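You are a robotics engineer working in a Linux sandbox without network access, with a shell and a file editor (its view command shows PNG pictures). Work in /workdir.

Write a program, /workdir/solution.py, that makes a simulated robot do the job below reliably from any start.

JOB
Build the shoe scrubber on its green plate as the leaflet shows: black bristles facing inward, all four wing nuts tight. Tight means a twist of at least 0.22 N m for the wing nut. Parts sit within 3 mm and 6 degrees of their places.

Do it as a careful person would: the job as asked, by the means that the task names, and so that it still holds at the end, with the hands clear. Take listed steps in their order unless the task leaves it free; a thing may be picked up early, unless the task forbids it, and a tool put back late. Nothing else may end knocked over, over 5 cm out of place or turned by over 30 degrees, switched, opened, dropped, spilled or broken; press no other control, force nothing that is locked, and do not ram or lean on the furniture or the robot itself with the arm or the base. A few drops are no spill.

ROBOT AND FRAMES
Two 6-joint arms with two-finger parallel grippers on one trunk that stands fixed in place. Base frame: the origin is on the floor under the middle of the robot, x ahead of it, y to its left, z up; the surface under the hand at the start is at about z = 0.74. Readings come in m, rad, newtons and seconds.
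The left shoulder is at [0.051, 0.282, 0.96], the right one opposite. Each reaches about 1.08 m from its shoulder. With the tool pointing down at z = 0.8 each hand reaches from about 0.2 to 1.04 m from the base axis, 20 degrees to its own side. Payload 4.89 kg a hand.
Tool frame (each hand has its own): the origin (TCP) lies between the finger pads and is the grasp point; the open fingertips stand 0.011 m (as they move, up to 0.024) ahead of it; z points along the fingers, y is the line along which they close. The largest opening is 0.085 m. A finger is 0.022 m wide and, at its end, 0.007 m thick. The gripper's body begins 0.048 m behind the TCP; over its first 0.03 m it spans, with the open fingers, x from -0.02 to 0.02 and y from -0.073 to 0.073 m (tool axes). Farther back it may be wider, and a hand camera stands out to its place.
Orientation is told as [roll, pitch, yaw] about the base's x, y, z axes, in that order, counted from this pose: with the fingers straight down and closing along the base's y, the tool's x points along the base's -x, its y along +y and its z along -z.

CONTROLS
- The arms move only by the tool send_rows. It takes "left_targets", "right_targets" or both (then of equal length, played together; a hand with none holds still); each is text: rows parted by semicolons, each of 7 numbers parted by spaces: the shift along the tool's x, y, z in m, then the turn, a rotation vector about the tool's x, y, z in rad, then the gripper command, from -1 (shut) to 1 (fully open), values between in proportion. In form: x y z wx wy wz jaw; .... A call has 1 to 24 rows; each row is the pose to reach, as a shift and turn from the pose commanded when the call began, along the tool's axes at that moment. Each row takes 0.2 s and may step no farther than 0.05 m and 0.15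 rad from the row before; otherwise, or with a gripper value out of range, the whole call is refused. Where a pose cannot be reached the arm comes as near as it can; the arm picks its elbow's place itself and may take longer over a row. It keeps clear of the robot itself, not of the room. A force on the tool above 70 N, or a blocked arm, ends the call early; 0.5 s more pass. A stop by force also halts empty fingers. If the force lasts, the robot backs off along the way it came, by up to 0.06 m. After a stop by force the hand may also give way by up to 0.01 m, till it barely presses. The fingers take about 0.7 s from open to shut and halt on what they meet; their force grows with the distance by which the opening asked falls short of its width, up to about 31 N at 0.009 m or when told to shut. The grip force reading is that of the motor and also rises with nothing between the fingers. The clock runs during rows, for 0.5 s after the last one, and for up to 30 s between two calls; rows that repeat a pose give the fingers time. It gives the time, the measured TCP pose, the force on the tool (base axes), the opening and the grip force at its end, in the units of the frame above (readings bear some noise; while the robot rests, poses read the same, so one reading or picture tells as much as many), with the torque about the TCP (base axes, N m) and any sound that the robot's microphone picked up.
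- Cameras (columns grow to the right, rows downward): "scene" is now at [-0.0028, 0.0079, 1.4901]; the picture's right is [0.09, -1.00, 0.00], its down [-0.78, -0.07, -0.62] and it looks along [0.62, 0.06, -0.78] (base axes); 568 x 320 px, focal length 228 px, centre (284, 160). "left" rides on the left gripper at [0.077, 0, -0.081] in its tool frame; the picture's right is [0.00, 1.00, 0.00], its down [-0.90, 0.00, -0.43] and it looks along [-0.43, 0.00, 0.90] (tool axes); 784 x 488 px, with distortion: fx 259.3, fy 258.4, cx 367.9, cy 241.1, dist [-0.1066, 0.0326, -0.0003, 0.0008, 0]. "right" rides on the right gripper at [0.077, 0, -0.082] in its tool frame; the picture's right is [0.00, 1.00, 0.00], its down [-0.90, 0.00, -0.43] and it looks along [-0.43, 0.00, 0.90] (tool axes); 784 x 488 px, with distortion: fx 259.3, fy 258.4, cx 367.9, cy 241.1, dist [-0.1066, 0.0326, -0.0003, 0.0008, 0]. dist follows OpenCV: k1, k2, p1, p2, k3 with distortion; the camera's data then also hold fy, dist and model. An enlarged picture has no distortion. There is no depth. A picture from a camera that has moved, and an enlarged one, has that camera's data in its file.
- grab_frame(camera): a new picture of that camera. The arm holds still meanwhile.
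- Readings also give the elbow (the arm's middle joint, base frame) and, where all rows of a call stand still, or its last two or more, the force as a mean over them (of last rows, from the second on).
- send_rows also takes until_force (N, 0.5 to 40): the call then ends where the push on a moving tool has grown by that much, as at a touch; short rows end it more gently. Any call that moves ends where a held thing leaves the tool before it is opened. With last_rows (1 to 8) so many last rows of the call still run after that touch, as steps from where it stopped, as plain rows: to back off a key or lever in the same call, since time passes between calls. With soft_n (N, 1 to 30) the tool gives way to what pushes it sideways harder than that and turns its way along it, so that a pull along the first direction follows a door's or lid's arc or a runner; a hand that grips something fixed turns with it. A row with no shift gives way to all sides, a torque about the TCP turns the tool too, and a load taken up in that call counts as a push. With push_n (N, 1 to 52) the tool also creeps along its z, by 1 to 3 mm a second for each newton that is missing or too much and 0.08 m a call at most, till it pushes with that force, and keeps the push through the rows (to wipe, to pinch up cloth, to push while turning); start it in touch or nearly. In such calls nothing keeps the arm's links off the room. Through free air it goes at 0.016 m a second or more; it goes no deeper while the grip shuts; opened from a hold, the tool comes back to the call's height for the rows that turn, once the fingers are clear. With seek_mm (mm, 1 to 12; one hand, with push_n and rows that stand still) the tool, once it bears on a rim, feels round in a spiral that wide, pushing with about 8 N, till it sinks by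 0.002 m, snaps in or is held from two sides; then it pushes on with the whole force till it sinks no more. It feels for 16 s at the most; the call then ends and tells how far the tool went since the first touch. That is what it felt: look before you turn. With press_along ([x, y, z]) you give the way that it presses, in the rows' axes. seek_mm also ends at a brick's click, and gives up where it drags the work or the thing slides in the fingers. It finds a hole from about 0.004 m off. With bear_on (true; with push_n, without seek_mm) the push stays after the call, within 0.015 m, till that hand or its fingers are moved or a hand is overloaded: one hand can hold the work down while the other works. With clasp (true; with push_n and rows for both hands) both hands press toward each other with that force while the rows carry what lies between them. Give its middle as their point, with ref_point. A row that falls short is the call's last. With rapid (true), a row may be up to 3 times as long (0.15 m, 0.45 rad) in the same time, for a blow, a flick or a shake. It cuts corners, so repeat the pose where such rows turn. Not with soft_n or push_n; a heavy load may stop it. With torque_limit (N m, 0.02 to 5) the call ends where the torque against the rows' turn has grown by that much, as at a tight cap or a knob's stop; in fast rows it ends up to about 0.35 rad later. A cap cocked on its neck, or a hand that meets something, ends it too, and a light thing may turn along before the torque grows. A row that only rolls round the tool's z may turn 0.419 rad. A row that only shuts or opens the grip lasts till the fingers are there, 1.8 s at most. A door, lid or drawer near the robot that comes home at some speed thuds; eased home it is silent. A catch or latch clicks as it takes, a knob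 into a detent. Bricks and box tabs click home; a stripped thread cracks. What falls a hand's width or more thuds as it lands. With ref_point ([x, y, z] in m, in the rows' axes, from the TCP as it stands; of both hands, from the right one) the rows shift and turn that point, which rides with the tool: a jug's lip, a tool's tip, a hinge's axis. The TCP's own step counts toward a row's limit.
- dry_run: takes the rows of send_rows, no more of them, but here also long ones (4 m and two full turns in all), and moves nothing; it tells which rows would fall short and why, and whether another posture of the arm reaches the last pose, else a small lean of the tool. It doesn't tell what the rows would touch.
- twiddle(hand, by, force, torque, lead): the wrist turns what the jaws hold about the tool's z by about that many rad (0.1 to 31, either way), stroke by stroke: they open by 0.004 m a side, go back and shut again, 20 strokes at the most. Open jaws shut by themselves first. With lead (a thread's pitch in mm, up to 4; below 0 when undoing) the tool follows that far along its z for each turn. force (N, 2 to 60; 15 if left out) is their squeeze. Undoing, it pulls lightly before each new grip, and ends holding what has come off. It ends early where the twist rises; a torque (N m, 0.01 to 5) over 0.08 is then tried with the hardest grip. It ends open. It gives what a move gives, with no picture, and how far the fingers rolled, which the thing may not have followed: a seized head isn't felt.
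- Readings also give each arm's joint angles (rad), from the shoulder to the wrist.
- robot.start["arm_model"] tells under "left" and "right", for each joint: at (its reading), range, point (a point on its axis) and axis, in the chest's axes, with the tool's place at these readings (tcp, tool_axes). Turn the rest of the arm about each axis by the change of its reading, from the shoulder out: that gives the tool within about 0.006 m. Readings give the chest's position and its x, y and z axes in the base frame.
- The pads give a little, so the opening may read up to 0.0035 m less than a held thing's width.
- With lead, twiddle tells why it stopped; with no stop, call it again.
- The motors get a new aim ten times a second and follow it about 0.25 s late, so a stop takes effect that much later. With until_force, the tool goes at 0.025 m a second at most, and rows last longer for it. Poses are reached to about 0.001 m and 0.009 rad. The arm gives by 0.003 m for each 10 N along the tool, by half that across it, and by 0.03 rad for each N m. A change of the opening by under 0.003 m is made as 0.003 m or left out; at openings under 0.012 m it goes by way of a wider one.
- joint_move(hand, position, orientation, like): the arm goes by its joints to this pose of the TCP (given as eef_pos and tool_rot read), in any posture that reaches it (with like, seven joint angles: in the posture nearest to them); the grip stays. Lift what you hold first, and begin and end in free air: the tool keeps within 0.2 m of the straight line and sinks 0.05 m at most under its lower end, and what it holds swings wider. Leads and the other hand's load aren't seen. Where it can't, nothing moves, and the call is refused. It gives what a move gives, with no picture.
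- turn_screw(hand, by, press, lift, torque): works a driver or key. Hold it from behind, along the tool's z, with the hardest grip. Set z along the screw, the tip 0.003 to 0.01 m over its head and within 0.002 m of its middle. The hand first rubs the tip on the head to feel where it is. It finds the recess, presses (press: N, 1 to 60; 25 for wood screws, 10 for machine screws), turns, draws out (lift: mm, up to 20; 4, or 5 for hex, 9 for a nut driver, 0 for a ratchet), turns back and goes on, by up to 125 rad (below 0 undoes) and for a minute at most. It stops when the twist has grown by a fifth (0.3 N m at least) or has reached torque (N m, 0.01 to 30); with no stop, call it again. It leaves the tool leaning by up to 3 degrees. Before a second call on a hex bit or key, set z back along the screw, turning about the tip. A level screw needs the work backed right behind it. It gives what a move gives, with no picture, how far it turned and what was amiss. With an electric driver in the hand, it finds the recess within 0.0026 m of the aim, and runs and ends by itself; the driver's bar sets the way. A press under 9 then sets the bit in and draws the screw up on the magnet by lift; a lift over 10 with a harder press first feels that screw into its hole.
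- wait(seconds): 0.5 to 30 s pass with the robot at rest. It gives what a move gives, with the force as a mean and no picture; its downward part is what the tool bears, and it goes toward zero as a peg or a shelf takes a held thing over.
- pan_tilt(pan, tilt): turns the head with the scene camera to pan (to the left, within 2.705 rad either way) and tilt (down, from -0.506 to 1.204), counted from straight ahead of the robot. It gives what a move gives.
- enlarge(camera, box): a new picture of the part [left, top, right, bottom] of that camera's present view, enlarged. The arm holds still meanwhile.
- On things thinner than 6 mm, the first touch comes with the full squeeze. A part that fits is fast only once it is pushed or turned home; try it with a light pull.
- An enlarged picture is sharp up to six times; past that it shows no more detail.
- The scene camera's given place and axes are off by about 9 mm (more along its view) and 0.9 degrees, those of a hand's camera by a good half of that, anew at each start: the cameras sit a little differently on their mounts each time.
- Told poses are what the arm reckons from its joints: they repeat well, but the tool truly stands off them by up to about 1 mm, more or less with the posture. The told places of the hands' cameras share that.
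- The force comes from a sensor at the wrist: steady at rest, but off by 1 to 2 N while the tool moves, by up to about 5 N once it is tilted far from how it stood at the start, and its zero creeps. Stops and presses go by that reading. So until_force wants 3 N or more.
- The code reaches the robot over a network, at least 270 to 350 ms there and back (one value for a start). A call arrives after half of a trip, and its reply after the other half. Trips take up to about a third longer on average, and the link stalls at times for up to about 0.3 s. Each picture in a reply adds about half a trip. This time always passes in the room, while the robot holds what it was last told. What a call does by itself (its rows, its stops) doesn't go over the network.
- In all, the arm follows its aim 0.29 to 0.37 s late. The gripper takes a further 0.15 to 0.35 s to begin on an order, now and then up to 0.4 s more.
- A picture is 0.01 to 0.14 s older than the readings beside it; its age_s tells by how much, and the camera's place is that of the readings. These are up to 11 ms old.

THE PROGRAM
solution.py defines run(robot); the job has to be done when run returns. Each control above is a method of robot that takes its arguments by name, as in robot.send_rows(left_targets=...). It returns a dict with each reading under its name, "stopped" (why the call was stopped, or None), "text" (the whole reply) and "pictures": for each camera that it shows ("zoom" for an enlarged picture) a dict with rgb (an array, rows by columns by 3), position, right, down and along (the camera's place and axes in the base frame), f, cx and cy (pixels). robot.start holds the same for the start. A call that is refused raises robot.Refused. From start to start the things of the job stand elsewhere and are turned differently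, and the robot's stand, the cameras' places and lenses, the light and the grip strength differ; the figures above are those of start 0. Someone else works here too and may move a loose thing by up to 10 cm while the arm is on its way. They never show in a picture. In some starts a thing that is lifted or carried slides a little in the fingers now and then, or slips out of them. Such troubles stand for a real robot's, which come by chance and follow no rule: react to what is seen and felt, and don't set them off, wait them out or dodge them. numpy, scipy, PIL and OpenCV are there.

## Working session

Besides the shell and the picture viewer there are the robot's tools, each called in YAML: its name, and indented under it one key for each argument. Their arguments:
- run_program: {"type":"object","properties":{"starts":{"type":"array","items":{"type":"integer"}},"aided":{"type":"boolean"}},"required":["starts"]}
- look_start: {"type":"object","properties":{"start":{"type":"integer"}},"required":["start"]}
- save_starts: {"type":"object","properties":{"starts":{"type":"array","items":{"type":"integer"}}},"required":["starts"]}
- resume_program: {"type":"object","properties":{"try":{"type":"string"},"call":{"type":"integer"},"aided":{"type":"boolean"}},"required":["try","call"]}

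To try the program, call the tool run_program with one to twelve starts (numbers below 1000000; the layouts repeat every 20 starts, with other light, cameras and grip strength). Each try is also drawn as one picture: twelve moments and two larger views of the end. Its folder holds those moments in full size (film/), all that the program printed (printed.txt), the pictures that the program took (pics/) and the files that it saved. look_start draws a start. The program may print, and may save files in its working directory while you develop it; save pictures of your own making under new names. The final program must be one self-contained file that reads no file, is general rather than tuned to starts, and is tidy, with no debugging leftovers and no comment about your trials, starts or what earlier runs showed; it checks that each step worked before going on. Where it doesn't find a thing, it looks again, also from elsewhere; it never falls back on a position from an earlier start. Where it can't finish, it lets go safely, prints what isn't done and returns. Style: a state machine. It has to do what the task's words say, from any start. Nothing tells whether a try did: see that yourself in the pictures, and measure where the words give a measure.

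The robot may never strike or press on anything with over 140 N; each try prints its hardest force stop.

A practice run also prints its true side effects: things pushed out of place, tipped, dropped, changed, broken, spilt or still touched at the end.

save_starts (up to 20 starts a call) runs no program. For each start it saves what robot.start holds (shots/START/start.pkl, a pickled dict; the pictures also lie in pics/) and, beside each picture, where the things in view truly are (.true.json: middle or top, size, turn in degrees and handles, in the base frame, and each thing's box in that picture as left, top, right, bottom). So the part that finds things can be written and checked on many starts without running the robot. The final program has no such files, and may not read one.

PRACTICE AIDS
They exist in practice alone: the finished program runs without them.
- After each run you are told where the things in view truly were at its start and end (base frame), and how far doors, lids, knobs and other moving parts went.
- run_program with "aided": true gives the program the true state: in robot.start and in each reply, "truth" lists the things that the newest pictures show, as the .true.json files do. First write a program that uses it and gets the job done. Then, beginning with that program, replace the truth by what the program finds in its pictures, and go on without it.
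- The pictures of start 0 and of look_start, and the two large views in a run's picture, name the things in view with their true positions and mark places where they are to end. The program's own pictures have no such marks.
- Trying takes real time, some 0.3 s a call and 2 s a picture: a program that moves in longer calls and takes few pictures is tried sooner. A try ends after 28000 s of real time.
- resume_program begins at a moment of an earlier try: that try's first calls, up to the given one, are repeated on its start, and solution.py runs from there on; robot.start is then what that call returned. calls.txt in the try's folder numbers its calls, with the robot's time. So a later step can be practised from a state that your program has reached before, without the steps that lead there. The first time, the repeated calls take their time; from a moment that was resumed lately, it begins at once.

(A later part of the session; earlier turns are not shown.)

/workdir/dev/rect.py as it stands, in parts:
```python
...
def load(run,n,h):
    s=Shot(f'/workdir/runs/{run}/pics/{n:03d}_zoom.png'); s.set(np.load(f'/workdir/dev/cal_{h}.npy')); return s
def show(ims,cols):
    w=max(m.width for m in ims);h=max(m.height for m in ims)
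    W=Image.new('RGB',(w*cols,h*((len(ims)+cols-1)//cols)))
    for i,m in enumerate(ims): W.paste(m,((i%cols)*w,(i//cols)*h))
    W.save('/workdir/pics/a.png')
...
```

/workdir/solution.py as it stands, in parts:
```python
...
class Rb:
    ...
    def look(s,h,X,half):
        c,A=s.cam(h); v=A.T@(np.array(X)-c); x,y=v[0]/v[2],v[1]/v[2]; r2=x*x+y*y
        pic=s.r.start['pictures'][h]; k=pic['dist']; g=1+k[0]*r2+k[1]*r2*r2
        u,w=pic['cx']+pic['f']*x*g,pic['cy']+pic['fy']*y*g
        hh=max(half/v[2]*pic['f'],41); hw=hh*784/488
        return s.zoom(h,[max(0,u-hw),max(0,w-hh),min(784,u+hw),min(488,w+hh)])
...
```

View /workdir/pics/a.png

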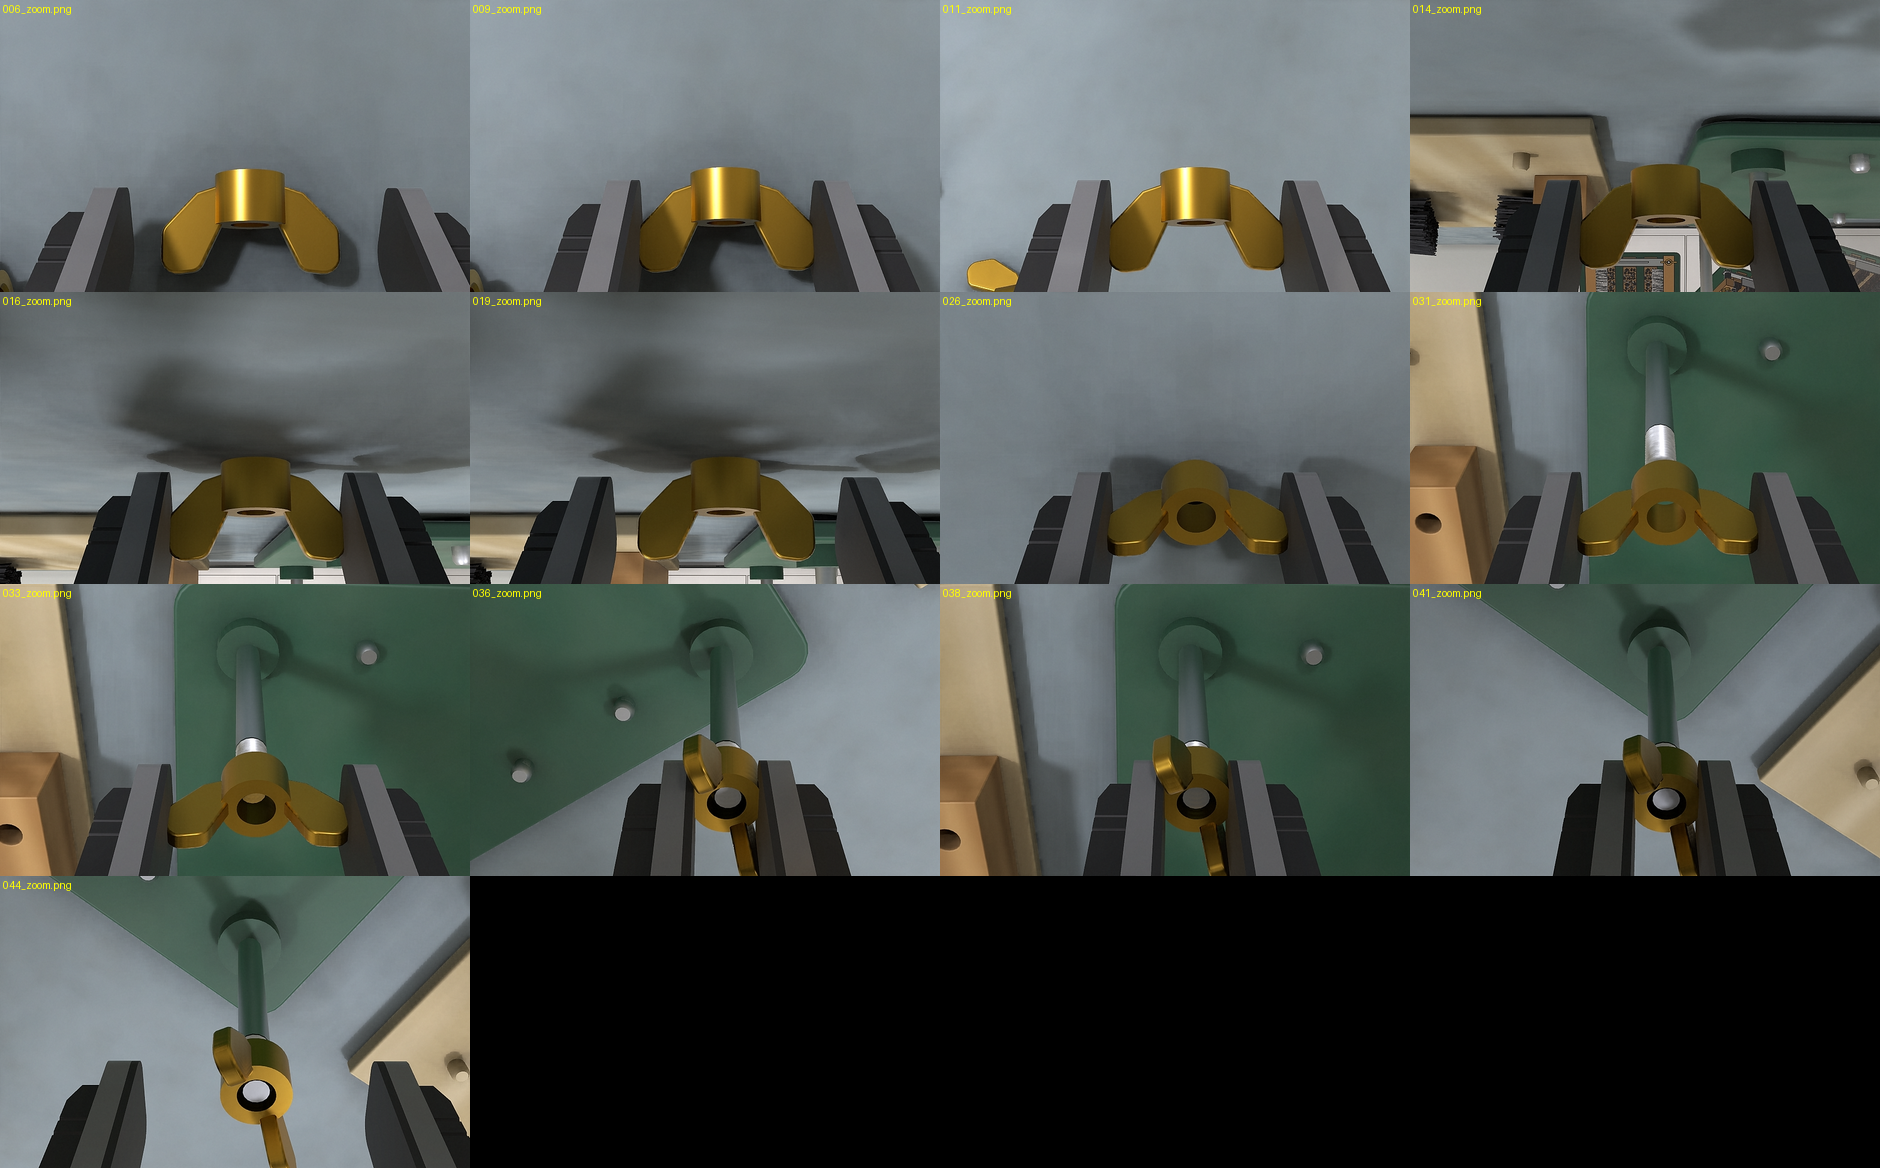

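```bash
cd /workdir/dev; cat > p1_shapes.py <<'EOF'
"""Builds the shoe scrubber: red brushes, scraper bars, sleeves, side brushes, wing nuts.

Poses are 4 x 4 matrices in the base frame, lengths are metres (shapes are drawn in mm).
"""
from functools import lru_cache

import cv2
import numpy as np
from scipy.optimize import least_squares
from scipy.spatial.transform import Rotation

MM = 0.001
PI = np.pi
X, Y, Z = np.eye(3)


# ---------------------------------------------------------------- poses

def frame(rotation=np.eye(3), place=(0, 0, 0)):
    pose = np.eye(4)
    pose[:3, :3], pose[:3, 3] = rotation, place
    return pose


def shift(*place):
    return frame(place=np.ravel(place))


def turn(vector):
    return frame(Rotation.from_rotvec(vector).as_matrix())


def apply(pose, points):
    return np.asarray(points) @ pose[:3, :3].T + pose[:3, 3]


def inverse(pose):
    return frame(pose[:3, :3].T, -pose[:3, :3].T @ pose[:3, 3])


def twist(pose):
    """Shift and rotation vector of a pose, as six numbers."""
    return np.r_[pose[:3, 3], Rotation.from_matrix(pose[:3, :3]).as_rotvec()]


def untwist(six):
    return shift(six[:3]) @ turn(six[3:])


def gap(a, b):
    """Distance and angle between two poses."""
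    six = twist(inverse(a) @ b)
    return np.linalg.norm(six[:3]), np.linalg.norm(six[3:])


def unit(v):
    return v / np.maximum(np.linalg.norm(v, axis=-1, keepdims=True), 1e-12)


def grid(*axes):
    return np.stack(np.meshgrid(*axes, indexing='ij'), -1).reshape(-1, len(axes))


DOWN = frame(np.diag([-1.0, 1.0, -1.0]))


# ---------------------------------------------------------------- shapes

class Prism:
    """A convex outline (mm, anticlockwise) drawn out from z0 to z1."""

    def __init__(self, outline, z0, z1, colour=None, pose=np.eye(4), smooth=False, sharpness=1.0):
        self.outline = np.array(outline, float) * MM
        self.z0, self.z1, self.pose = z0 * MM, z1 * MM, pose
        self.colour, self.smooth, self.sharpness = colour, smooth, sharpness
        count = len(self.outline)
        low, high = (np.c_[self.outline, np.full(count, z)] for z in (self.z0, self.z1))
        self.low, self.high = apply(pose, low), apply(pose, high)
        sides = np.cross(unit(np.roll(low, -1, 0) - low), Z)
        self.normals = np.vstack([sides, -Z, Z]) @ pose[:3, :3].T
        self.offsets = np.sum(self.normals * np.vstack([self.low, self.low[0], self.high[0]]), 1)

    def edges(self, step):
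        """Rows of point, tangent, both faces' normals, smooth flag and weight."""
        rows, count = [], len(self.outline)
        for i in range(count):
            j = (i + 1) % count
            for a, b, face, smooth in ((self.low[i], self.low[j], count, False),
                                       (self.high[i], self.high[j], count + 1, False),
                                       (self.low[j], self.high[j], j, self.smooth)):
                n = max(1, round(np.linalg.norm(b - a) / step))
                for k in range(n):
                    rows.append(np.r_[a + (b - a) * (k + 0.5) / n, unit(b - a), self.normals[i],
                                      self.normals[face], smooth, self.sharpness])
        return np.array(rows)

    def faces(self, step):
        """Rows of point and normal, spread over the surface."""
        rows, count = [], len(self.outline)

        def spread(a, b):
            n = max(1, round(np.max(np.abs(b - a)) / step))
            return a + np.multiply.outer((np.arange(n) + 0.5) / n, b - a)
        for i in range(count):
            for p in spread(self.outline[i], self.outline[(i + 1) % count]):
                rows += [np.r_[apply(self.pose, np.r_[p, z]), self.normals[i]]
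                         for z in spread(self.z0, self.z1)]
        for p in grid(*map(spread, self.outline.min(0), self.outline.max(0))):
            for z, face in ((self.z0, count), (self.z1, count + 1)):
                point = apply(self.pose, np.r_[p, z])
                if np.all(self.normals @ point - self.offsets < 1e-6):
                    rows.append(np.r_[point, self.normals[face]])
        return np.array(rows)

    def span(self, origins, ways, shrink=0.0):
        """Where the lines origin + t * way enter and leave the prism."""
        rate = ways @ self.normals.T
        rate = np.where(np.abs(rate) < 1e-9, 1e-9, rate)
        t = (self.offsets - shrink - origins @ self.normals.T) / rate
        return np.where(rate < 0, t, -np.inf).max(1), np.where(rate > 0, t, np.inf).min(1)


def box(x0, x1, y0, y1, z0, z1, colour=None, **more):
    return Prism([(x0, y0), (x1, y0), (x1, y1), (x0, y1)], z0, z1, colour, **more)


def rod(x, y, radius, z0, z1, colour=None, sides=24, **more):
    angles = np.arange(sides) * 2 * PI / sides
    radius = radius * 2 / (1 + np.cos(PI / sides))
    outline = np.c_[x + radius * np.cos(angles), y + radius * np.sin(angles)]
    return Prism(outline, z0, z1, colour, smooth=True, **more)


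def ring(x, y, z, radius, facing=1, weight=1.0, count=20):
    """Edge rows of a circle (mm) that lies in a face, such as a hole's rim."""
    angles = (np.arange(count) + 0.5) * 2 * PI / count
    out = np.c_[np.cos(angles), np.sin(angles), np.zeros(count)]
    tail = np.tile(np.r_[facing * Z, facing * Z, 0, weight], (count, 1))
    return np.c_[(np.array([x, y, z]) + radius * out) * MM, np.cross(Z, out), tail]


class Shape:
    """A rigid thing made of prisms, with sample points on its edges and faces."""

    def __init__(self, prisms, rings=(), step=4 * MM):
        self.prisms = prisms
        self.corners = np.vstack([np.vstack([p.low, p.high]) for p in prisms])
        self.middle = (self.corners.min(0) + self.corners.max(0)) / 2
        self.radius = np.linalg.norm(self.corners - self.middle, axis=1).max()
        self.edges = np.vstack([p.edges(step) for p in prisms] + list(rings))
        faces = [p.faces(1.5 * step) for p in prisms]
        self.faces = np.vstack(faces)
        self.colours = np.concatenate([[p.colour] * len(f) for p, f in zip(prisms, faces)])

    def hides(self, points, eye):
        """Which points this shape hides from the eye (all in the shape's frame)."""
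        hidden = np.zeros(len(points), bool)
        ways = unit(eye - points)
        near = np.linalg.norm(np.cross(self.middle - points, ways), axis=1) < self.radius
        if near.any():
            points, ways = points[near], ways[near]
            reach = np.linalg.norm(eye - points, axis=1)
            for prism in self.prisms:
                enter, leave = prism.span(points, ways, 0.15 * MM)
                hidden[near] |= (enter < leave) & (leave > 0) & (enter < reach)
        return hidden


UPRIGHT = turn(X * PI / 2)      # makes a prism's outline stand in the x-z plane
ACROSS = frame(np.array([Y, Z, X]).T)      # the same for the y-z plane
STUDS = [(x, y) for x in (-93, 93) for y in (-83, 83)]
PINS = [(x, y) for x in (0, -50, 50) for y in (-83, 83)]
PLATE_TOP, PIN_TOP, COLLAR_TOP, STUD_TOP = 10, 17, 18, 98
WING = [(6.3, 3.0), (12, 4.5), (19.5, 12.8), (19.5, 19), (17, 21.7), (12, 21.5), (6.3, 11.5)]


def plate_outline():
    arc = np.linspace(0, PI / 2, 5)
    return [(sx * 110 + 10 * np.cos(a + k * PI / 2), sy * 98 + 10 * np.sin(a + k * PI / 2))
            for k, (sx, sy) in enumerate(((1, 1), (-1, 1), (-1, -1), (1, -1))) for a in arc]


SHAPES = {
    'plate': Shape(
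        [Prism(plate_outline(), 0, PLATE_TOP, 'green', smooth=True, sharpness=0.3)]
        + [rod(x, y, 11, PLATE_TOP, COLLAR_TOP, 'green', 16, sharpness=0.3) for x, y in STUDS]
        + [rod(x, y, 4, COLLAR_TOP, STUD_TOP - 2.5, 'steel', 16, sharpness=0.6) for x, y in STUDS]
        + [rod(x, y, 4, PLATE_TOP, PIN_TOP - 2, 'steel', 12, sharpness=0.1) for x, y in PINS],
        [ring(x, y, STUD_TOP, 3) for x, y in STUDS] + [ring(x, y, PIN_TOP, 2.8) for x, y in PINS],
        step=8 * MM),
    'red brush': Shape(
        [box(-71, 71, -16, 16, 0, 18, 'wood'), box(-96, -71, -16, 16, 0, 8, 'wood'),
         box(71, 96, -16, 16, 0, 8, 'wood'), box(-66, 66, -13.5, 13.5, 18, 40, 'red', sharpness=0.1)],
        [ring(x, 0, z, 4.8, facing) for x in (-83, 83) for z, facing in ((8, 1), (0, -1))]),
    'scraper bar': Shape(
        [box(-106, 106, -10, 10, 0, 4, 'steel'), box(-45, 45, -2, 2, 4, 34, 'steel')],
        [ring(x, 0, z, 5.1, facing) for x in (-93, 93) for z, facing in ((4, 1), (0, -1))]),
    'sleeve': Shape(
        [rod(0, 0, 9.5, 0, 30, 'black', 32)],
        [ring(0, 0, z, 5.3, facing, 0.5) for z, facing in ((30, 1), (0, -1))], step=2 * MM),
    'side brush': Shape(
        [box(-100, 100, -13, 13, 0, 30, 'wood'), box(-66, 66, 13, 40, 3, 27, 'black', sharpness=0.1)],
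        [ring(x, 0, z, 4.8, facing) for x in (-83, 83) for z, facing in ((30, 1), (0, -1))]),
    'wing nut': Shape(
        [rod(0, 0, 8, 0, 11.5, 'brass', 32)]
        + [Prism(WING, -1.7, 1.7, 'brass', turn(Z * a) @ UPRIGHT) for a in (0, PI)],
        [ring(0, 0, z, 4.6, facing, 0.5) for z, facing in ((11.5, 1), (0, -1))], step=1.5 * MM),
}


def fingertip(width):
    """How far the fingertips stand ahead of the TCP at this opening."""
    return np.sqrt(0.0575 ** 2 - (width / 2 - 0.0055) ** 2) - 0.033


@lru_cache(maxsize=None)
def gripper(opening):
    """Prisms of the fingers and of the rest of the hand at this opening (whole mm)."""
    half, tip = opening / 2, fingertip(opening * MM) / MM
    pad = [(-11, tip - 37.5), (11, tip - 37.5), (11, tip - 3), (8, tip), (-8, tip), (-11, tip - 3)]
    elbow = (66 + half / 10, -60 - 0.7 * half)
    link = [(half, tip - 39), (min(half, 10), -75), (elbow[0], elbow[1] - 8), elbow,
            (half + 33, tip - 43), (half + 14, tip - 37)]
    link = cv2.convexHull(np.float32(link))[:, 0]
    fingers, hand = [], []
    for side in (np.eye(4), turn(Z * PI)):
        fingers.append(Prism(pad, -half - 7, -half, pose=side @ UPRIGHT))
        fingers.append(box(-7, 7, half + 7, half + 14, tip - 38, tip - 6, pose=side))
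        hand.append(Prism(link, -17, 17, pose=side @ ACROSS))
    camera = [(65, -93), (75, -115), (100, -103), (90, -81)]
    hand += [box(-20, 20, -36, 36, -100, -47), rod(0, 0, 39, -200, -99, sides=12),
             box(-54, -30, -15, 15, -119, -81), Prism(camera, -14, 14, pose=UPRIGHT)]
    return fingers, hand


@lru_cache(maxsize=None)
def gripper_outline(opening):
    """The part of the hand that stands in its own camera's picture."""
    fingers, hand = gripper(opening)
    return Shape(fingers + hand[:3], step=0.1)
EOF
cat > p3_arm.py <<'EOF'


# ---------------------------------------------------------------- arms

FULL_OPENING = 0.0852


class Trouble(Exception):
    """A step did not go as planned; the state machine decides what to do about it."""


class Arm:
    """One arm with its gripper and camera."""

    def __init__(self, robot, name):
        self.robot, self.name = robot, name
        self.side = 1 if name == 'left' else -1
        self.reading = robot.start
        self.aim = self.pose
        self.opening = FULL_OPENING
        self.camera = Camera(robot, name)
        self.mount = inverse(self.pose) @ told_pose(robot.start['pictures'][name])
        self.measure_links(robot.start['arm_model'][name], robot.start['chest position'])

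    def measure_links(self, model, chest):
        point, axis = np.array(model['point']), np.array(model['axis'])
        wrist = point[5] + axis[5] * ((point[6] - point[5]) @ axis[5])
        self.base = point[0] + chest
        self.upper = np.linalg.norm(np.cross(point[3] - point[1], axis[1]))
        self.fore = np.linalg.norm(np.cross(point[4] - point[3], axis[1]))
        self.knuckle = abs((wrist - point[4]) @ axis[5])
        self.offset = (wrist - point[0]) @ axis[1]
        self.tool = np.linalg.norm(model['tcp'] - wrist)
        self.limits = np.array(model['range'])[[0, 1, 3, 4, 5, 6]]

    @property
    def pose(self):
        tilt = Rotation.from_euler('xyz', self.reading[self.name + '_tool_rot']).as_matrix()
        return frame(tilt, self.reading[self.name + '_eef_pos']) @ DOWN

    @property
    def width(self):
        return self.reading[self.name + '_width']

    @property
    def force(self):
        return np.array(self.reading[self.name + '_ft_force'])

    @property
    def torque(self):
        return np.array(self.reading[self.name + '_torque'])

    def solve(self, poses):
        """Joint angles for a stack of poses, their room to the limits, and points along the arm."""
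        place, tool_x, tool_z = poses[:, :3, 3], poses[:, :3, 0], poses[:, :3, 2]
        wrist = place - self.tool * tool_z
        out = wrist - self.base
        away = np.maximum(np.hypot(out[:, 0], out[:, 1]), abs(self.offset) + 1e-6)
        heading = np.arctan2(out[:, 1], out[:, 0]) - np.arcsin(self.offset / away)
        ahead = np.c_[np.cos(heading), np.sin(heading), np.zeros(len(poses))]
        across = np.cross(Z, ahead)
        link = unit(np.cross(tool_z, across))
        end = out - self.knuckle * link
        far, high = np.sum(end * ahead, 1), end[:, 2]
        cosine = (far ** 2 + high ** 2 - self.upper ** 2 - self.fore ** 2) / (2 * self.upper * self.fore)
        elbow = np.arccos(np.clip(cosine, -1, 1))
        shoulder = np.arctan2(far, high) - np.arctan2(self.fore * np.sin(elbow),
                                                      self.upper + self.fore * np.cos(elbow))
        pitch = shoulder + elbow + PI / 2 - np.arctan2(np.sum(link * ahead, 1), link[:, 2])
        swing = PI / 2 + np.arcsin(np.clip(self.side * np.sum(tool_z * across, 1), -1, 1))
        roll = -self.side * np.arctan2(np.sum(np.cross(-link, tool_x) * tool_z, 1), np.sum(-link * tool_x, 1))
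        joints = np.c_[-self.side * heading, shoulder, elbow, pitch, swing, roll]
        room = np.minimum(joints - self.limits[:, 0], self.limits[:, 1] - joints)
        room[:, 2] = np.minimum(elbow - 0.25, self.limits[2, 1] - elbow)
        room[:, 4] = 1.25 - np.abs(swing - PI / 2)
        first = wrist - self.knuckle * link
        bend = self.base + self.upper * (np.sin(shoulder)[:, None] * ahead + np.cos(shoulder)[:, None] * Z)
        second = first - self.offset * across
        points = np.stack([wrist, first, second, (3 * second + bend) / 4, (second + bend) / 2], 1)
        return joints, room.min(1), points

    def attitude(self, joints):
        """The tool's rotation at these joint angles."""
        pan, shoulder, elbow, pitch, swing, roll = joints
        return (turn(-self.side * pan * Z) @ turn((shoulder + elbow - pitch) * Y)
                @ turn(self.side * (swing - PI / 2) * X) @ DOWN @ turn(-self.side * roll * Z))[:3, :3]

    def between(self, start, goal, step=0.035):
        """Poses along a straight line; the wrist turns the way that its joints allow."""
        first, last = self.solve(np.array([start, goal]))[0]
        way = goal[:3, 3] - start[:3, 3]
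        swing = np.abs(last - first)[[0, 4, 5]].sum() + abs((last - first) @ [0, 1, 1, -1, 0, 0])
        count = int(max(np.linalg.norm(way) / step, swing / 0.13 if gap(start, goal)[1] > 0.13 else 0)) + 1
        return [frame(self.attitude(first + (last - first) * k), start[:3, 3] + way * k)
                for k in np.arange(1, count) / count] + [goal]

    def rows(self, poses, openings):
        back = inverse(self.aim)
        return '; '.join(' '.join('%.5f' % v for v in (*twist(back @ pose), 2 * opening / FULL_OPENING - 1))
                         for pose, opening in zip(poses, openings))

    def send(self, poses, openings=None, **options):
        """Plays the poses; returns why the robot stopped early, or None."""
        openings = [self.opening] * len(poses) if openings is None else openings
        for k in range(0, len(poses), 24):
            rows = self.rows(poses[k:k + 24], openings[k:k + 24])
            self.reading = self.robot.send_rows(**{self.name + '_targets': rows}, **options)
            self.aim, self.opening = poses[k:k + 24][-1], openings[k:k + 24][-1]
            distance, angle = gap(self.aim, self.pose)
            astray = distance > 0.005 or angle > 0.03
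            if self.reading['stopped'] or astray:
                self.aim = self.pose
                return self.reading['stopped'] or 'the arm fell short'
        return None

    def can_follow(self, poses):
        """Asks the robot whether the arm can go through these poses without meeting itself."""
        poses = [poses[k] for k in np.unique(np.linspace(0, len(poses) - 1, 24).round().astype(int))]
        reply = self.robot.dry_run(**{self.name + '_targets': self.rows(poses, [self.opening] * len(poses))})
        return 'fall short' not in reply['text']

    def line(self, goal, **options):
        return self.send(self.between(self.aim, goal), **options)

    def set_jaws(self, opening):
        return self.send([self.aim], [opening])

    def shoot(self, points, margin=0.006):
        """An enlarged picture that takes in these points."""
        shot = self.camera.enlarge(self.pose @ self.mount, points, margin)
        shot.screens = [(gripper_outline(round(self.width / MM)), self.pose)]
        return shot

    def viewpoint(self, target, distance, rotation, lean=0.12):
        """The tool pose whose camera sees the target clear of the fingers, from this distance."""
        way = rotation[:3, :3] @ (-np.sin(lean), 0, np.cos(lean))
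        return frame(rotation[:3, :3], target - distance * way - rotation[:3, :3] @ self.mount[:3, 3])
EOF
cat > p2_vision.py <<'EOF'


# ---------------------------------------------------------------- pictures

def told_pose(picture):
    u, _, v = np.linalg.svd(np.array([picture['right'], picture['down'], picture['along']]).T)
    return frame(u @ v, picture['position'])


class Camera:
    """A camera with the correction of its place, which calibration finds."""

    def __init__(self, robot, name):
        self.robot, self.name = robot, name
        self.lens = robot.start['pictures'][name]
        self.fix = np.eye(4)

    def pixels(self, pose, points):
        """Where points lie in the camera's plain, distorted picture."""
        local = apply(inverse(pose), points)
        flat = local[:, :2] / np.maximum(local[:, 2:], 0.02)
        squared = np.minimum(np.sum(flat ** 2, 1, keepdims=True), 4)
        k1, k2 = self.lens.get('dist', (0, 0))[:2]
        flat = flat * (1 + k1 * squared + k2 * squared ** 2)
        return flat * (self.lens['f'], self.lens.get('fy', self.lens['f'])) + (self.lens['cx'], self.lens['cy'])

    def enlarge(self, told, points, margin):
        size = np.array(self.lens['rgb'].shape[1::-1], float)
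        padded = (np.reshape(points, (-1, 1, 3)) + margin * np.vstack([np.eye(3), -np.eye(3)])).reshape(-1, 3)
        pixels = np.clip(self.pixels(told @ self.fix, padded), 0, size)
        low, high = pixels.min(0), pixels.max(0)
        half = size / 2 * max(np.max((high - low) / size), 1 / 6)
        middle = np.clip((low + high) / 2, half, size - half)
        area = [int(round(v)) for v in (*(middle - half), *(middle + half))]
        return Shot(self.robot.enlarge(camera=self.name, box=area)['pictures']['zoom'], self)


class Shot:
    """An undistorted picture with the pose of its camera."""

    def __init__(self, picture, camera):
        self.rgb = np.float32(picture['rgb'])
        self.size = np.array(self.rgb.shape[1::-1])
        self.camera, self.told = camera, told_pose(picture)
        self.f, self.centre = picture['f'], np.array([picture['cx'], picture['cy']]) - 0.5
        self.screens = []

    @property
    def pose(self):
        return self.told @ self.camera.fix

    def project(self, points):
        pose = self.pose
        local = (points - pose[:3, 3]) @ pose[:3, :3]
        return self.f * local[..., :2] / np.maximum(local[..., 2:], 1e-3) + self.centre

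    def on_level(self, pixels, z):
        """The points at height z that these pixels show."""
        pose = self.pose
        rays = np.c_[(pixels - self.centre) / self.f, np.ones(len(pixels))] @ pose[:3, :3].T
        return pose[:3, 3] + rays * ((z - pose[2, 3]) / np.minimum(rays[:, 2:], -1e-3))

    def holds(self, pixels, border=3):
        return np.all((pixels >= border) & (pixels < self.size - 1 - border), -1)

    def sees(self, points, screens=()):
        """Which points are in the picture and not behind the hand or the given things."""
        seen = self.holds(self.project(points))
        for shape, pose in (*self.screens, *screens):
            back = inverse(pose)
            seen[seen] = ~shape.hides(apply(back, points[seen]), apply(back, self.pose[:3, 3]))
        return seen


def sample(image, pixels):
    pixels = np.float32(pixels)
    return cv2.remap(image, pixels[..., 0], pixels[..., 1], cv2.INTER_LINEAR, borderMode=cv2.BORDER_REPLICATE)


def green_patch(shot, z):
    """Middle, sides and turn of the largest green area, taken to lie at height z."""
    red, green, blue = cv2.GaussianBlur(shot.rgb, (0, 0), 1.5).transpose(2, 0, 1) + 4
    mask = np.uint8((green > 1.25 * red) & (green > 1.08 * blue))
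    outlines = cv2.findContours(cv2.morphologyEx(mask, cv2.MORPH_OPEN, np.ones((3, 3))),
                                cv2.RETR_EXTERNAL, cv2.CHAIN_APPROX_NONE)[0]
    if not outlines:
        return None
    points = shot.on_level(max(outlines, key=cv2.contourArea)[:, 0], z)
    middle, sides, angle = cv2.minAreaRect(np.float32(points[:, :2]))
    return np.array(middle), np.array(sides), np.radians(angle)


def disc_response(shot, centre, radius, reach, step):
    """How much like a bright level disc the places round the centre look."""
    count = round((reach + 2 * radius) / step)
    axis = np.arange(-count, count + 1) * step
    points = centre + np.stack([*np.meshgrid(axis, axis), np.zeros((len(axis),) * 2)], -1)
    patch = sample(shot.rgb[..., 0], shot.project(points))
    inner = axis[np.abs(axis) < 1.7 * radius]
    depth = radius - np.hypot(*np.meshgrid(inner, inner))
    kernel = depth * np.exp(-(depth / max(0.0005, 2 * step)) ** 2)
    kernel = np.where(kernel > 0, kernel / kernel[kernel > 0].sum(), -kernel / kernel[kernel < 0].sum())
    keep = np.abs(axis) <= reach
    return cv2.filter2D(patch, -1, np.float32(kernel))[keep][:, keep], points[keep][:, keep] - centre


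MARKS = np.array([(x, y, PIN_TOP) for x, y in PINS] + [(x, y, STUD_TOP) for x, y in STUDS]) * MM
MARK_RADII = [2.8 * MM] * len(PINS) + [3 * MM] * len(STUDS)


def find_marks(shot, plate, reach):
    """Pixels of the tops of pins and studs, as (index, pixel, contrast)."""
    marks = apply(plate, MARKS)
    seen = np.flatnonzero(shot.sees(marks))
    if reach > 0.003:
        seen = seen[seen < len(PINS)]
        if len(seen) < 4:
            return []
        answers = [disc_response(shot, marks[k], MARK_RADII[k], reach, 0.0005) for k in seen]
        total = sum(cv2.dilate(np.sqrt(np.maximum(r, 0)), np.ones((7, 7))) for r, _ in answers)
        total = cv2.blur(total, (7, 7))
        marks = marks + answers[0][1].reshape(-1, 3)[total.argmax()]
    found = []
    for k in seen:
        response, offsets = disc_response(shot, marks[k], MARK_RADII[k], min(reach, 0.003), 0.0001)
        found.append((k, shot.project(marks[k] + offsets.reshape(-1, 3)[response.argmax()]), response.max()))
    return found


def calibrate(camera, shots, plate):
    """Finds the camera's true place from views of the plate; returns the plate's pose and the misfit."""
    start, six, misfit = plate, twist(camera.fix), np.inf
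    guess = np.zeros(4)

    def plate_at(v):
        return shift(v[:3]) @ start @ turn(v[3] * Z)
    for reach in (0.02, 0.002, 0.001):
        found = [find_marks(shot, plate, reach) for shot in shots]
        if min(map(len, found)) < 4:
            return plate, np.inf

        def residuals(v):
            camera.fix = untwist(v[:6])
            marks, errors = apply(plate_at(v[6:]), MARKS), [v[:3] / 0.05, v[3:6] / 0.1]
            for shot, hits in zip(shots, found):
                points = marks[[k for k, _, _ in hits]]
                scale = np.linalg.norm(points - shot.told[:3, 3], axis=1, keepdims=True) / shot.f / MM
                errors.append(((shot.project(points) - [pixel for _, pixel, _ in hits]) * scale).ravel())
            return np.concatenate(errors)
        result = least_squares(residuals, np.r_[six, guess], loss='soft_l1', f_scale=0.3, x_scale=MM)
        six, guess = result.x[:6], result.x[6:]
        plate, misfit = plate_at(guess), np.percentile(np.abs(residuals(result.x)[6:]), 80) * MM
    return plate, misfit
EOF
cat > x_survey.py <<'EOF'


import pickle
def run(robot):
    arms = [Arm(robot, n) for n in ('left', 'right')]
    def park(a):
        top = shift(0, 0, max(0, 1.03 - a.aim[2, 3])) @ a.aim
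        print('park', a.send(a.between(a.aim, top) + a.between(top, shift(0.36, a.side * 0.6, 1.05) @ turn(a.side*0.5*Z) @ DOWN)))
    for a in arms: park(a)
    scene = Camera(robot, 'scene')
    sh = Shot(robot.grab_frame(camera='scene')['pictures']['scene'], scene)
    mid, sides, ang = green_patch(sh, 0.75)
    print('scene', mid, sides, ang)
    P = np.r_[mid, 0.74]
    out = {}
    def keep(s): return dict(rgb=np.uint8(s.rgb), told=s.told, f=s.f, centre=s.centre, tool=s.screens[0][1] if s.screens else None, cam=s.camera.name)
    out['scene'] = [keep(sh), keep(scene.enlarge(sh.told, P + grid([-0.3, 0.45], [-0.5, 0.5], [0, 0.25]), 0.0))]
    for a in arms:
        s = a.side
        shots = []
        plate = None
        for rv, yaw, dist in (((0, -0.15, 0), 0, 0.30), ((0, -0.15, 0), 1.4 * s, 0.29), ((-0.4 * s, -0.1, 0), 0, 0.29), ((0, -0.55, 0), 0, 0.29), ((0, -0.15, 0), -1.4 * s, 0.29), ((0.25 * s, -0.25, 0), 0, 0.29)):
            for extra in (0, 0.15, 0.3):
                T = a.viewpoint(P + 0.04 * Z, dist, turn(np.array(rv) - extra * Y) @ turn(yaw * Z) @ DOWN)
                if a.solve(T[None])[1][0] > 0.05: break
            else:
                print('unreachable', rv, yaw); continue
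            r = a.line(T)
            q = np.array(a.reading[a.name + '_joint angles'])[[0, 1, 3, 4, 5, 6]]
            print(r, extra, np.round(a.solve(T[None])[0][0] - q, 3), np.round(twist(inverse(T) @ a.pose) * 1000, 1))
            if plate is None:
                sh = a.shoot(P + grid([-0.14, 0.14], [-0.14, 0.14], [0]), 0.0)
                mid, sides, ang = green_patch(sh, 0.75)
                print('hand', mid, sides, ang)
                best = []
                for k in (0, 1):
                    pl = shift(*mid, 0.74) @ turn((ang + k * PI / 2) * Z)
                    best.append((sum(c for _, _, c in find_marks(sh, pl, 0.02)), k, pl))
                print([b[0] for b in best])
                plate = max(best, key=lambda b: b[0])[2]; P = plate[:3, 3]
            shots.append(a.shoot(apply(plate, MARKS), 0.018))
        pl, mis = calibrate(a.camera, shots, plate)
        print(a.name, 'fix', np.round(twist(a.camera.fix) * 1000, 2), 'plate', np.round(twist(pl), 4), 'misfit', mis * 1000)
        out[a.name] = dict(fix=a.camera.fix, plate=pl, plate0=plate, cal=[keep(x) for x in shots], mount=a.mount)
        out[a.name]['fingers'] = keep(a.shoot(apply(a.pose, grid([-0.011, 0.011], [-0.05, 0.05], [0.011, -0.027])), 0.003))
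        sv = []
        for dx, dy in ((-0.22, 0.0), (0.03, 0.1), (0.03, 0.32), (-0.2, 0.32)):
            for pitch in (0, 0.15, 0.3):
                c = P + (dx, dy * s, 0)
                T = a.viewpoint(c, 0.40, turn(-pitch * Y) @ DOWN)
                if a.solve(T[None])[1][0] > 0.05: break
            print('survey', pitch, a.line(T))
            sv.append(keep(a.shoot(c + grid([-0.16, 0.2], [-0.22, 0.22], [0]), 0.0)))
        out[a.name]['survey'] = sv
        park(a)
    pickle.dump(out, open('data.pkl', 'wb'))
EOF
cat p1_shapes.py p2_vision.py p3_arm.py x_survey.py > ../solution.py; cd ..; time python3 -c "
import solution as s, pickle, numpy as np
class R: start=pickle.load(open('shots/0/start.pkl','rb'))
for n in ('left','right'):
    a=s.Arm(R,n); q,room,p=a.solve(a.pose[None]); print(q,room,R.start[n+'_joint angles'],a.upper,a.fore,a.knuckle,a.offset,a.tool); print(np.round(a.attitude(q[0])-a.pose[:3,:3],4)); print(a.mount)
    T=s.shift(0.5,0.1,0.9)@s.turn(np.array([0.4,-0.3,1.0]))@s.DOWN; print(np.abs(a.attitude(a.solve(T[None])[0][0])-T[:3,:3]).max())
for k,v in s.SHAPES.items(): print(k,len(v.edges),len(v.faces))
"
```

```text
[[ 0.06777106 -0.09365749  1.78396565  1.68831302  1.5706569   0.06977092]] [1.07837435] [0.068, -0.094, 0.0, 1.785, 1.689, 1.571, 0.068] 0.4249992290337833 0.3920031030064816 0.09992770871502041 -0.13397437 0.24200015502039626
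[[ 0.  0. -0.]
 [-0. -0.  0.]
 [ 0.  0.  0.]]
[[-3.31879117e-04 -9.02155512e-01 -4.31410851e-01  7.68658931e-02]
 [ 9.99998528e-01  4.26711892e-04 -1.66161586e-03 -7.46598302e-04]
 [ 1.68312405e-03 -4.31410767e-01  9.02154043e-01 -8.20464324e-02]
 [ 0.00000000e+00  0.00000000e+00  0.00000000e+00  1.00000000e+00]]
2.220446049250313e-16
[[0.0042232  0.18695414 1.44120996 1.6281641  1.57079633 0.0042232 ]] [1.19120996] [0.005, 0.187, 0.0, 1.442, 1.627, 1.571, 0.005] 0.42500873979341985 0.3919490808146512 0.1000715796352436 0.13399241 0.24203001253855838
[[-0.  0.  0.]
 [-0.  0.  0.]
 [ 0.  0.  0.]]
[[ 6.74688787e-04 -9.02919288e-01 -4.29809613e-01  7.72000000e-02]
 [ 9.99999055e-01  1.12391867e-03 -7.91326397e-04  1.70000000e-03]
 [ 1.19757491e-03 -4.29808673e-01  9.02919194e-01 -8.12000000e-02]
 [ 0.00000000e+00  0.00000000e+00  0.00000000e+00  1.00000000e+00]]
2.220446049250313e-16
plate 1636 1376
red brush 584 914
scraper bar 440 476
sleeve 584 384
side brush 520 1018
wing nut 524 442
real	0m0.536s
user	0m0.590s
sys	0m0.059s
```

run_program:
  starts: [0,7]

```text
start 0: the program ran to its end; ended at 96 s after 50 calls; force stops 0; side effects: none; picture: runs/008_start0/film.png
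truly, at the start (base frame, m): green scrubber plate middle [0.612, 0.112, 0.789], turned -92.0 degrees; red bottom brush middle [0.672, 0.282, 0.769], turned -90.0 degrees; red bottom brush middle [0.672, 0.346, 0.769], turned -90.0 degrees; red bottom brush middle [0.672, 0.41, 0.769], turned -90.0 degrees; scraper bar middle [0.708, 0.513, 0.765], turned 21.0 degrees; black side brush middle [0.672, -0.08, 0.764], turned -90.0 degrees; scraper bar middle [0.67, -0.27, 0.766], turned 0.0 degrees; black side brush middle [0.671, -0.188, 0.764], turned 75.0 degrees; spacer sleeve middle [0.359, 0.348, 0.755], turned -157.0 degrees; spacer sleeve middle [0.473, 0.358, 0.755], turned 9.0 degrees; spacer sleeve middle [0.466, 0.313, 0.755], turned -103.0 degrees; spacer sleeve middle [0.535, 0.394, 0.764], turned -105.0 degrees; wing nut middle [0.495, -0.203, 0.748], turned 13.0 degrees; wing nut middle [0.474, -0.14, 0.748], turned 91.0 degrees; wing nut middle [0.527, -0.327, 0.748], turned 149.0 degrees; wing nut middle [0.449, -0.258, 0.748], turned 109.0 degrees
truly, at the end (base frame, m): green scrubber plate middle [0.612, 0.112, 0.789], turned -92.0 degrees; red bottom brush middle [0.672, 0.282, 0.769], turned -90.0 degrees; red bottom brush middle [0.672, 0.346, 0.769], turned -90.0 degrees; red bottom brush middle [0.672, 0.41, 0.769], turned -90.0 degrees; scraper bar middle [0.708, 0.513, 0.765], turned 21.0 degrees; black side brush middle [0.672, -0.08, 0.764], turned -90.0 degrees; scraper bar middle [0.67, -0.27, 0.766], turned 0.0 degrees; black side brush middle [0.671, -0.188, 0.764], turned 75.0 degrees; spacer sleeve middle [0.359, 0.348, 0.755], turned -157.0 degrees; spacer sleeve middle [0.473, 0.358, 0.755], turned 9.0 degrees; spacer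 sleeve middle [0.466, 0.313, 0.755], turned -103.0 degrees; spacer sleeve middle [0.535, 0.394, 0.764], turned -105.0 degrees; wing nut middle [0.495, -0.203, 0.748], turned 13.0 degrees; wing nut middle [0.474, -0.14, 0.748], turned 91.0 degrees; wing nut middle [0.527, -0.327, 0.748], turned 149.0 degrees; wing nut middle [0.449, -0.258, 0.748], turned 109.0 degrees
park None
park None
scene [0.59209788 0.1007054 ] [0.22898485 0.2065901 ] 1.5137929615584045
None 0 [-0.     0.001  0.001  0.002  0.     0.001] [ 0.2 -0.2 -0.2  0.3  1.   2. ]
hand [0.61579305 0.10522591] [0.23863745 0.22772823] 1.5374524846826685
[np.float32(278.73495), np.float32(11.176568)]
None 0 [ 0.001  0.002 -0.003 -0.004  0.004  0.002] [ 0.5  0.   0.   2.1  4.3 -0.8]
None 0 [ 0.     0.002 -0.003 -0.001  0.002  0.001] [ 0.1 -0.1 -0.2 -0.  -1.4  3.6]
None 0 [ 0.     0.003 -0.005 -0.008  0.002  0.002] [ 0.2  0.3 -0.8  2.  -4.  -1.7]
None 0 [ 0.     0.001 -0.004 -0.007 -0.003 -0.001] [-0.2 -0.1  0.  -6.2 -0.5 -1. ]
None 0 [-0.001  0.    -0.    -0.    -0.001  0.002] [-0.1 -0.5 -0.6  1.  -1.4  2.7]
left fix [ 5.97  2.85 -0.54 -0.86 -1.03 -1.11] plate [0.612  0.1108 0.7408 0.     0.     1.5355] misfit 0.31001906160897963
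survey 0 None
survey 0 None
survey 0 None
survey 0 None
park None
None 0 [-0.002 -0.005  0.009  0.012 -0.001 -0.002] [ 0.6  1.   0.3  5.   5.  -0. ]
hand [0.62248576 0.1185047 ] [0.23559462 0.22734223] 1.535161500354928
[np.float32(425.49567), np.float32(21.143879)]
None 0 [-0.    -0.001  0.002  0.005 -0.002 -0.002] [ 0.1 -0.2 -0.3  0.9 -2.9  1.7]
None 0 [ 0.    -0.001  0.002  0.     0.003 -0.002] [-0.2  0.6 -0.1 -3.6  0.8  1.6]
None 0 [ 0.003  0.002 -0.004 -0.004  0.008  0.003] [ 0.   0.5 -0.7 -7.   2.   0. ]
None 0 [-0.001 -0.     0.003  0.001 -0.    -0.003] [-0.5 -0.4 -0.1  0.2 -0.3  1.9]
None 0 [0.002 0.    0.001 0.001 0.006 0.   ] [ 0.1 -0.  -0.2 -3.8  3.7  0.9]
right fix [-4.82 -2.63 -6.55 -4.01 -1.86 -0.74] plate [0.6115 0.1131 0.7399 0.     0.     1.5341] misfit 0.21546009153638424
survey 0 None
survey 0 None
survey 0 None
survey 0 None
park None

start 7: the program ran to its end; ended at 100 s after 50 calls; force stops 0; side effects: none; picture: runs/008_start7/film.png
truly, at the start (base frame, m): green scrubber plate middle [0.797, 0.059, 0.789], turned -87.0 degrees; red bottom brush middle [0.822, 0.232, 0.769], turned -90.0 degrees; red bottom brush middle [0.822, 0.296, 0.769], turned -90.0 degrees; red bottom brush middle [0.918, 0.347, 0.769], turned 86.0 degrees; scraper bar middle [0.863, 0.428, 0.766], turned 174.0 degrees; black side brush middle [0.822, -0.13, 0.764], turned -90.0 degrees; scraper bar middle [0.844, -0.33, 0.766], turned -155.0 degrees; black side brush middle [0.822, -0.22, 0.764], turned -90.0 degrees; spacer sleeve middle [0.715, 0.362, 0.764], turned -78.0 degrees; spacer sleeve middle [0.703, 0.402, 0.764], turned 110.0 degrees; spacer sleeve middle [0.589, 0.409, 0.755], turned -138.0 degrees; spacer sleeve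 middle [0.629, 0.434, 0.755], turned 178.0 degrees; wing nut middle [0.618, -0.238, 0.748], turned -178.0 degrees; wing nut middle [0.587, -0.138, 0.748], turned -114.0 degrees; wing nut middle [0.612, -0.196, 0.748], turned 29.0 degrees; wing nut middle [0.685, -0.231, 0.757], turned 15.0 degrees
truly, at the end (base frame, m): green scrubber plate middle [0.797, 0.059, 0.789], turned -87.0 degrees; red bottom brush middle [0.822, 0.232, 0.769], turned -90.0 degrees; red bottom brush middle [0.822, 0.296, 0.769], turned -90.0 degrees; red bottom brush middle [0.918, 0.347, 0.769], turned 86.0 degrees; scraper bar middle [0.863, 0.428, 0.766], turned 174.0 degrees; black side brush middle [0.822, -0.13, 0.764], turned -90.0 degrees; scraper bar middle [0.844, -0.33, 0.766], turned -155.0 degrees; black side brush middle [0.822, -0.22, 0.764], turned -90.0 degrees; spacer sleeve middle [0.715, 0.362, 0.764], turned -78.0 degrees; spacer sleeve middle [0.703, 0.402, 0.764], turned 110.0 degrees; spacer sleeve middle [0.589, 0.409, 0.755], turned -138.0 degrees; spacer sleeve middle [0.629, 0.434, 0.755], turned 178.0 degrees; wing nut middle [0.618, -0.238, 0.748], turned -178.0 degrees; wing nut middle [0.587, -0.138, 0.748], turned -114.0 degrees; wing nut middle [0.612, -0.196, 0.748], turned 29.0 degrees; wing nut middle [0.685, -0.231, 0.757], turned 15.0 degrees
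park None
park None
scene [0.77185142 0.05302008] [0.19778538 0.22590297] 0.056268216262332485
None 0 [-0.002 -0.002  0.005  0.005 -0.003 -0.005] [ 0.3 -0.5 -0.2 -3.6  2.  -4. ]
hand [0.79999089 0.06431086] [0.21553093 0.24034411] 0.05231140802799045
[np.float32(11.848009), np.float32(232.62436)]
None 0 [-0.001  0.001 -0.002 -0.005  0.001  0.   ] [ 0.2  0.  -0.   2.1  1.4 -0.3]
None 0 [ 0.001  0.002 -0.002 -0.002  0.001  0.003] [ 0.3  0.4 -0.1  1.8 -2.1  1.8]
None 0 [-0.001 -0.002  0.001 -0.002 -0.003 -0.001] [-0.1  0.4 -0.1 -3.  -1.  -1.7]
None 0 [ 0.     0.    -0.001 -0.     0.    -0.003] [-0.  -0.   0.2 -0.2 -0.3 -1.9]
None 0 [ 0.    -0.002  0.003  0.003  0.002  0.001] [-0.   0.2 -0.1  0.5  3.   1.9]
left fix [-5.3  -3.99 -1.26 -2.83  2.01  9.05] plate [0.7966 0.0598 0.7409 0.     0.     1.6145] misfit 0.3111262204727821
survey 0 None
survey 0 None
survey 0 None
survey 0 None
park None
None 0 [-0.002 -0.005  0.01   0.007 -0.006 -0.004] [0.2 0.3 0.2 5.3 0.  2. ]
hand [0.80611181 0.05759715] [0.22602677 0.24200732] 0.048243820614679515
[np.float32(5.3457365), np.float32(342.86172)]
None 0 [ 0.001 -0.002  0.002  0.003  0.004  0.003] [-0.  -0.5  0.3  2.8  2.7 -1.5]
None 0 [ 0.    -0.002  0.006  0.007 -0.002 -0.001] [ 0.4  0.  -0.1  1.4  4.5  3.2]
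None 0 [ 0.     0.    -0.001 -0.003 -0.001  0.001] [ 0.6 -0.1 -0.   1.  -1.  -1.7]
None 0 [-0.    -0.003  0.005  0.008 -0.001  0.   ] [ 0.3  0.7 -0.1 -2.9  2.2 -1.5]
None 0.15 [-0.001 -0.    -0.002 -0.002 -0.    -0.002] [ 0.3  0.2  0.  -0.6 -0.1  1.2]
right fix [ 1.22 -5.21  1.76 -1.    0.77 -1.85] plate [0.7977 0.0579 0.7399 0.     0.     1.6159] misfit 0.313003654189209
survey 0 None
survey 0.15 None
survey 0 None
survey 0 None
park None
```

```bash
cd /workdir; ls runs | tail -3
```

```text
007_start0
008_start0
008_start7
```

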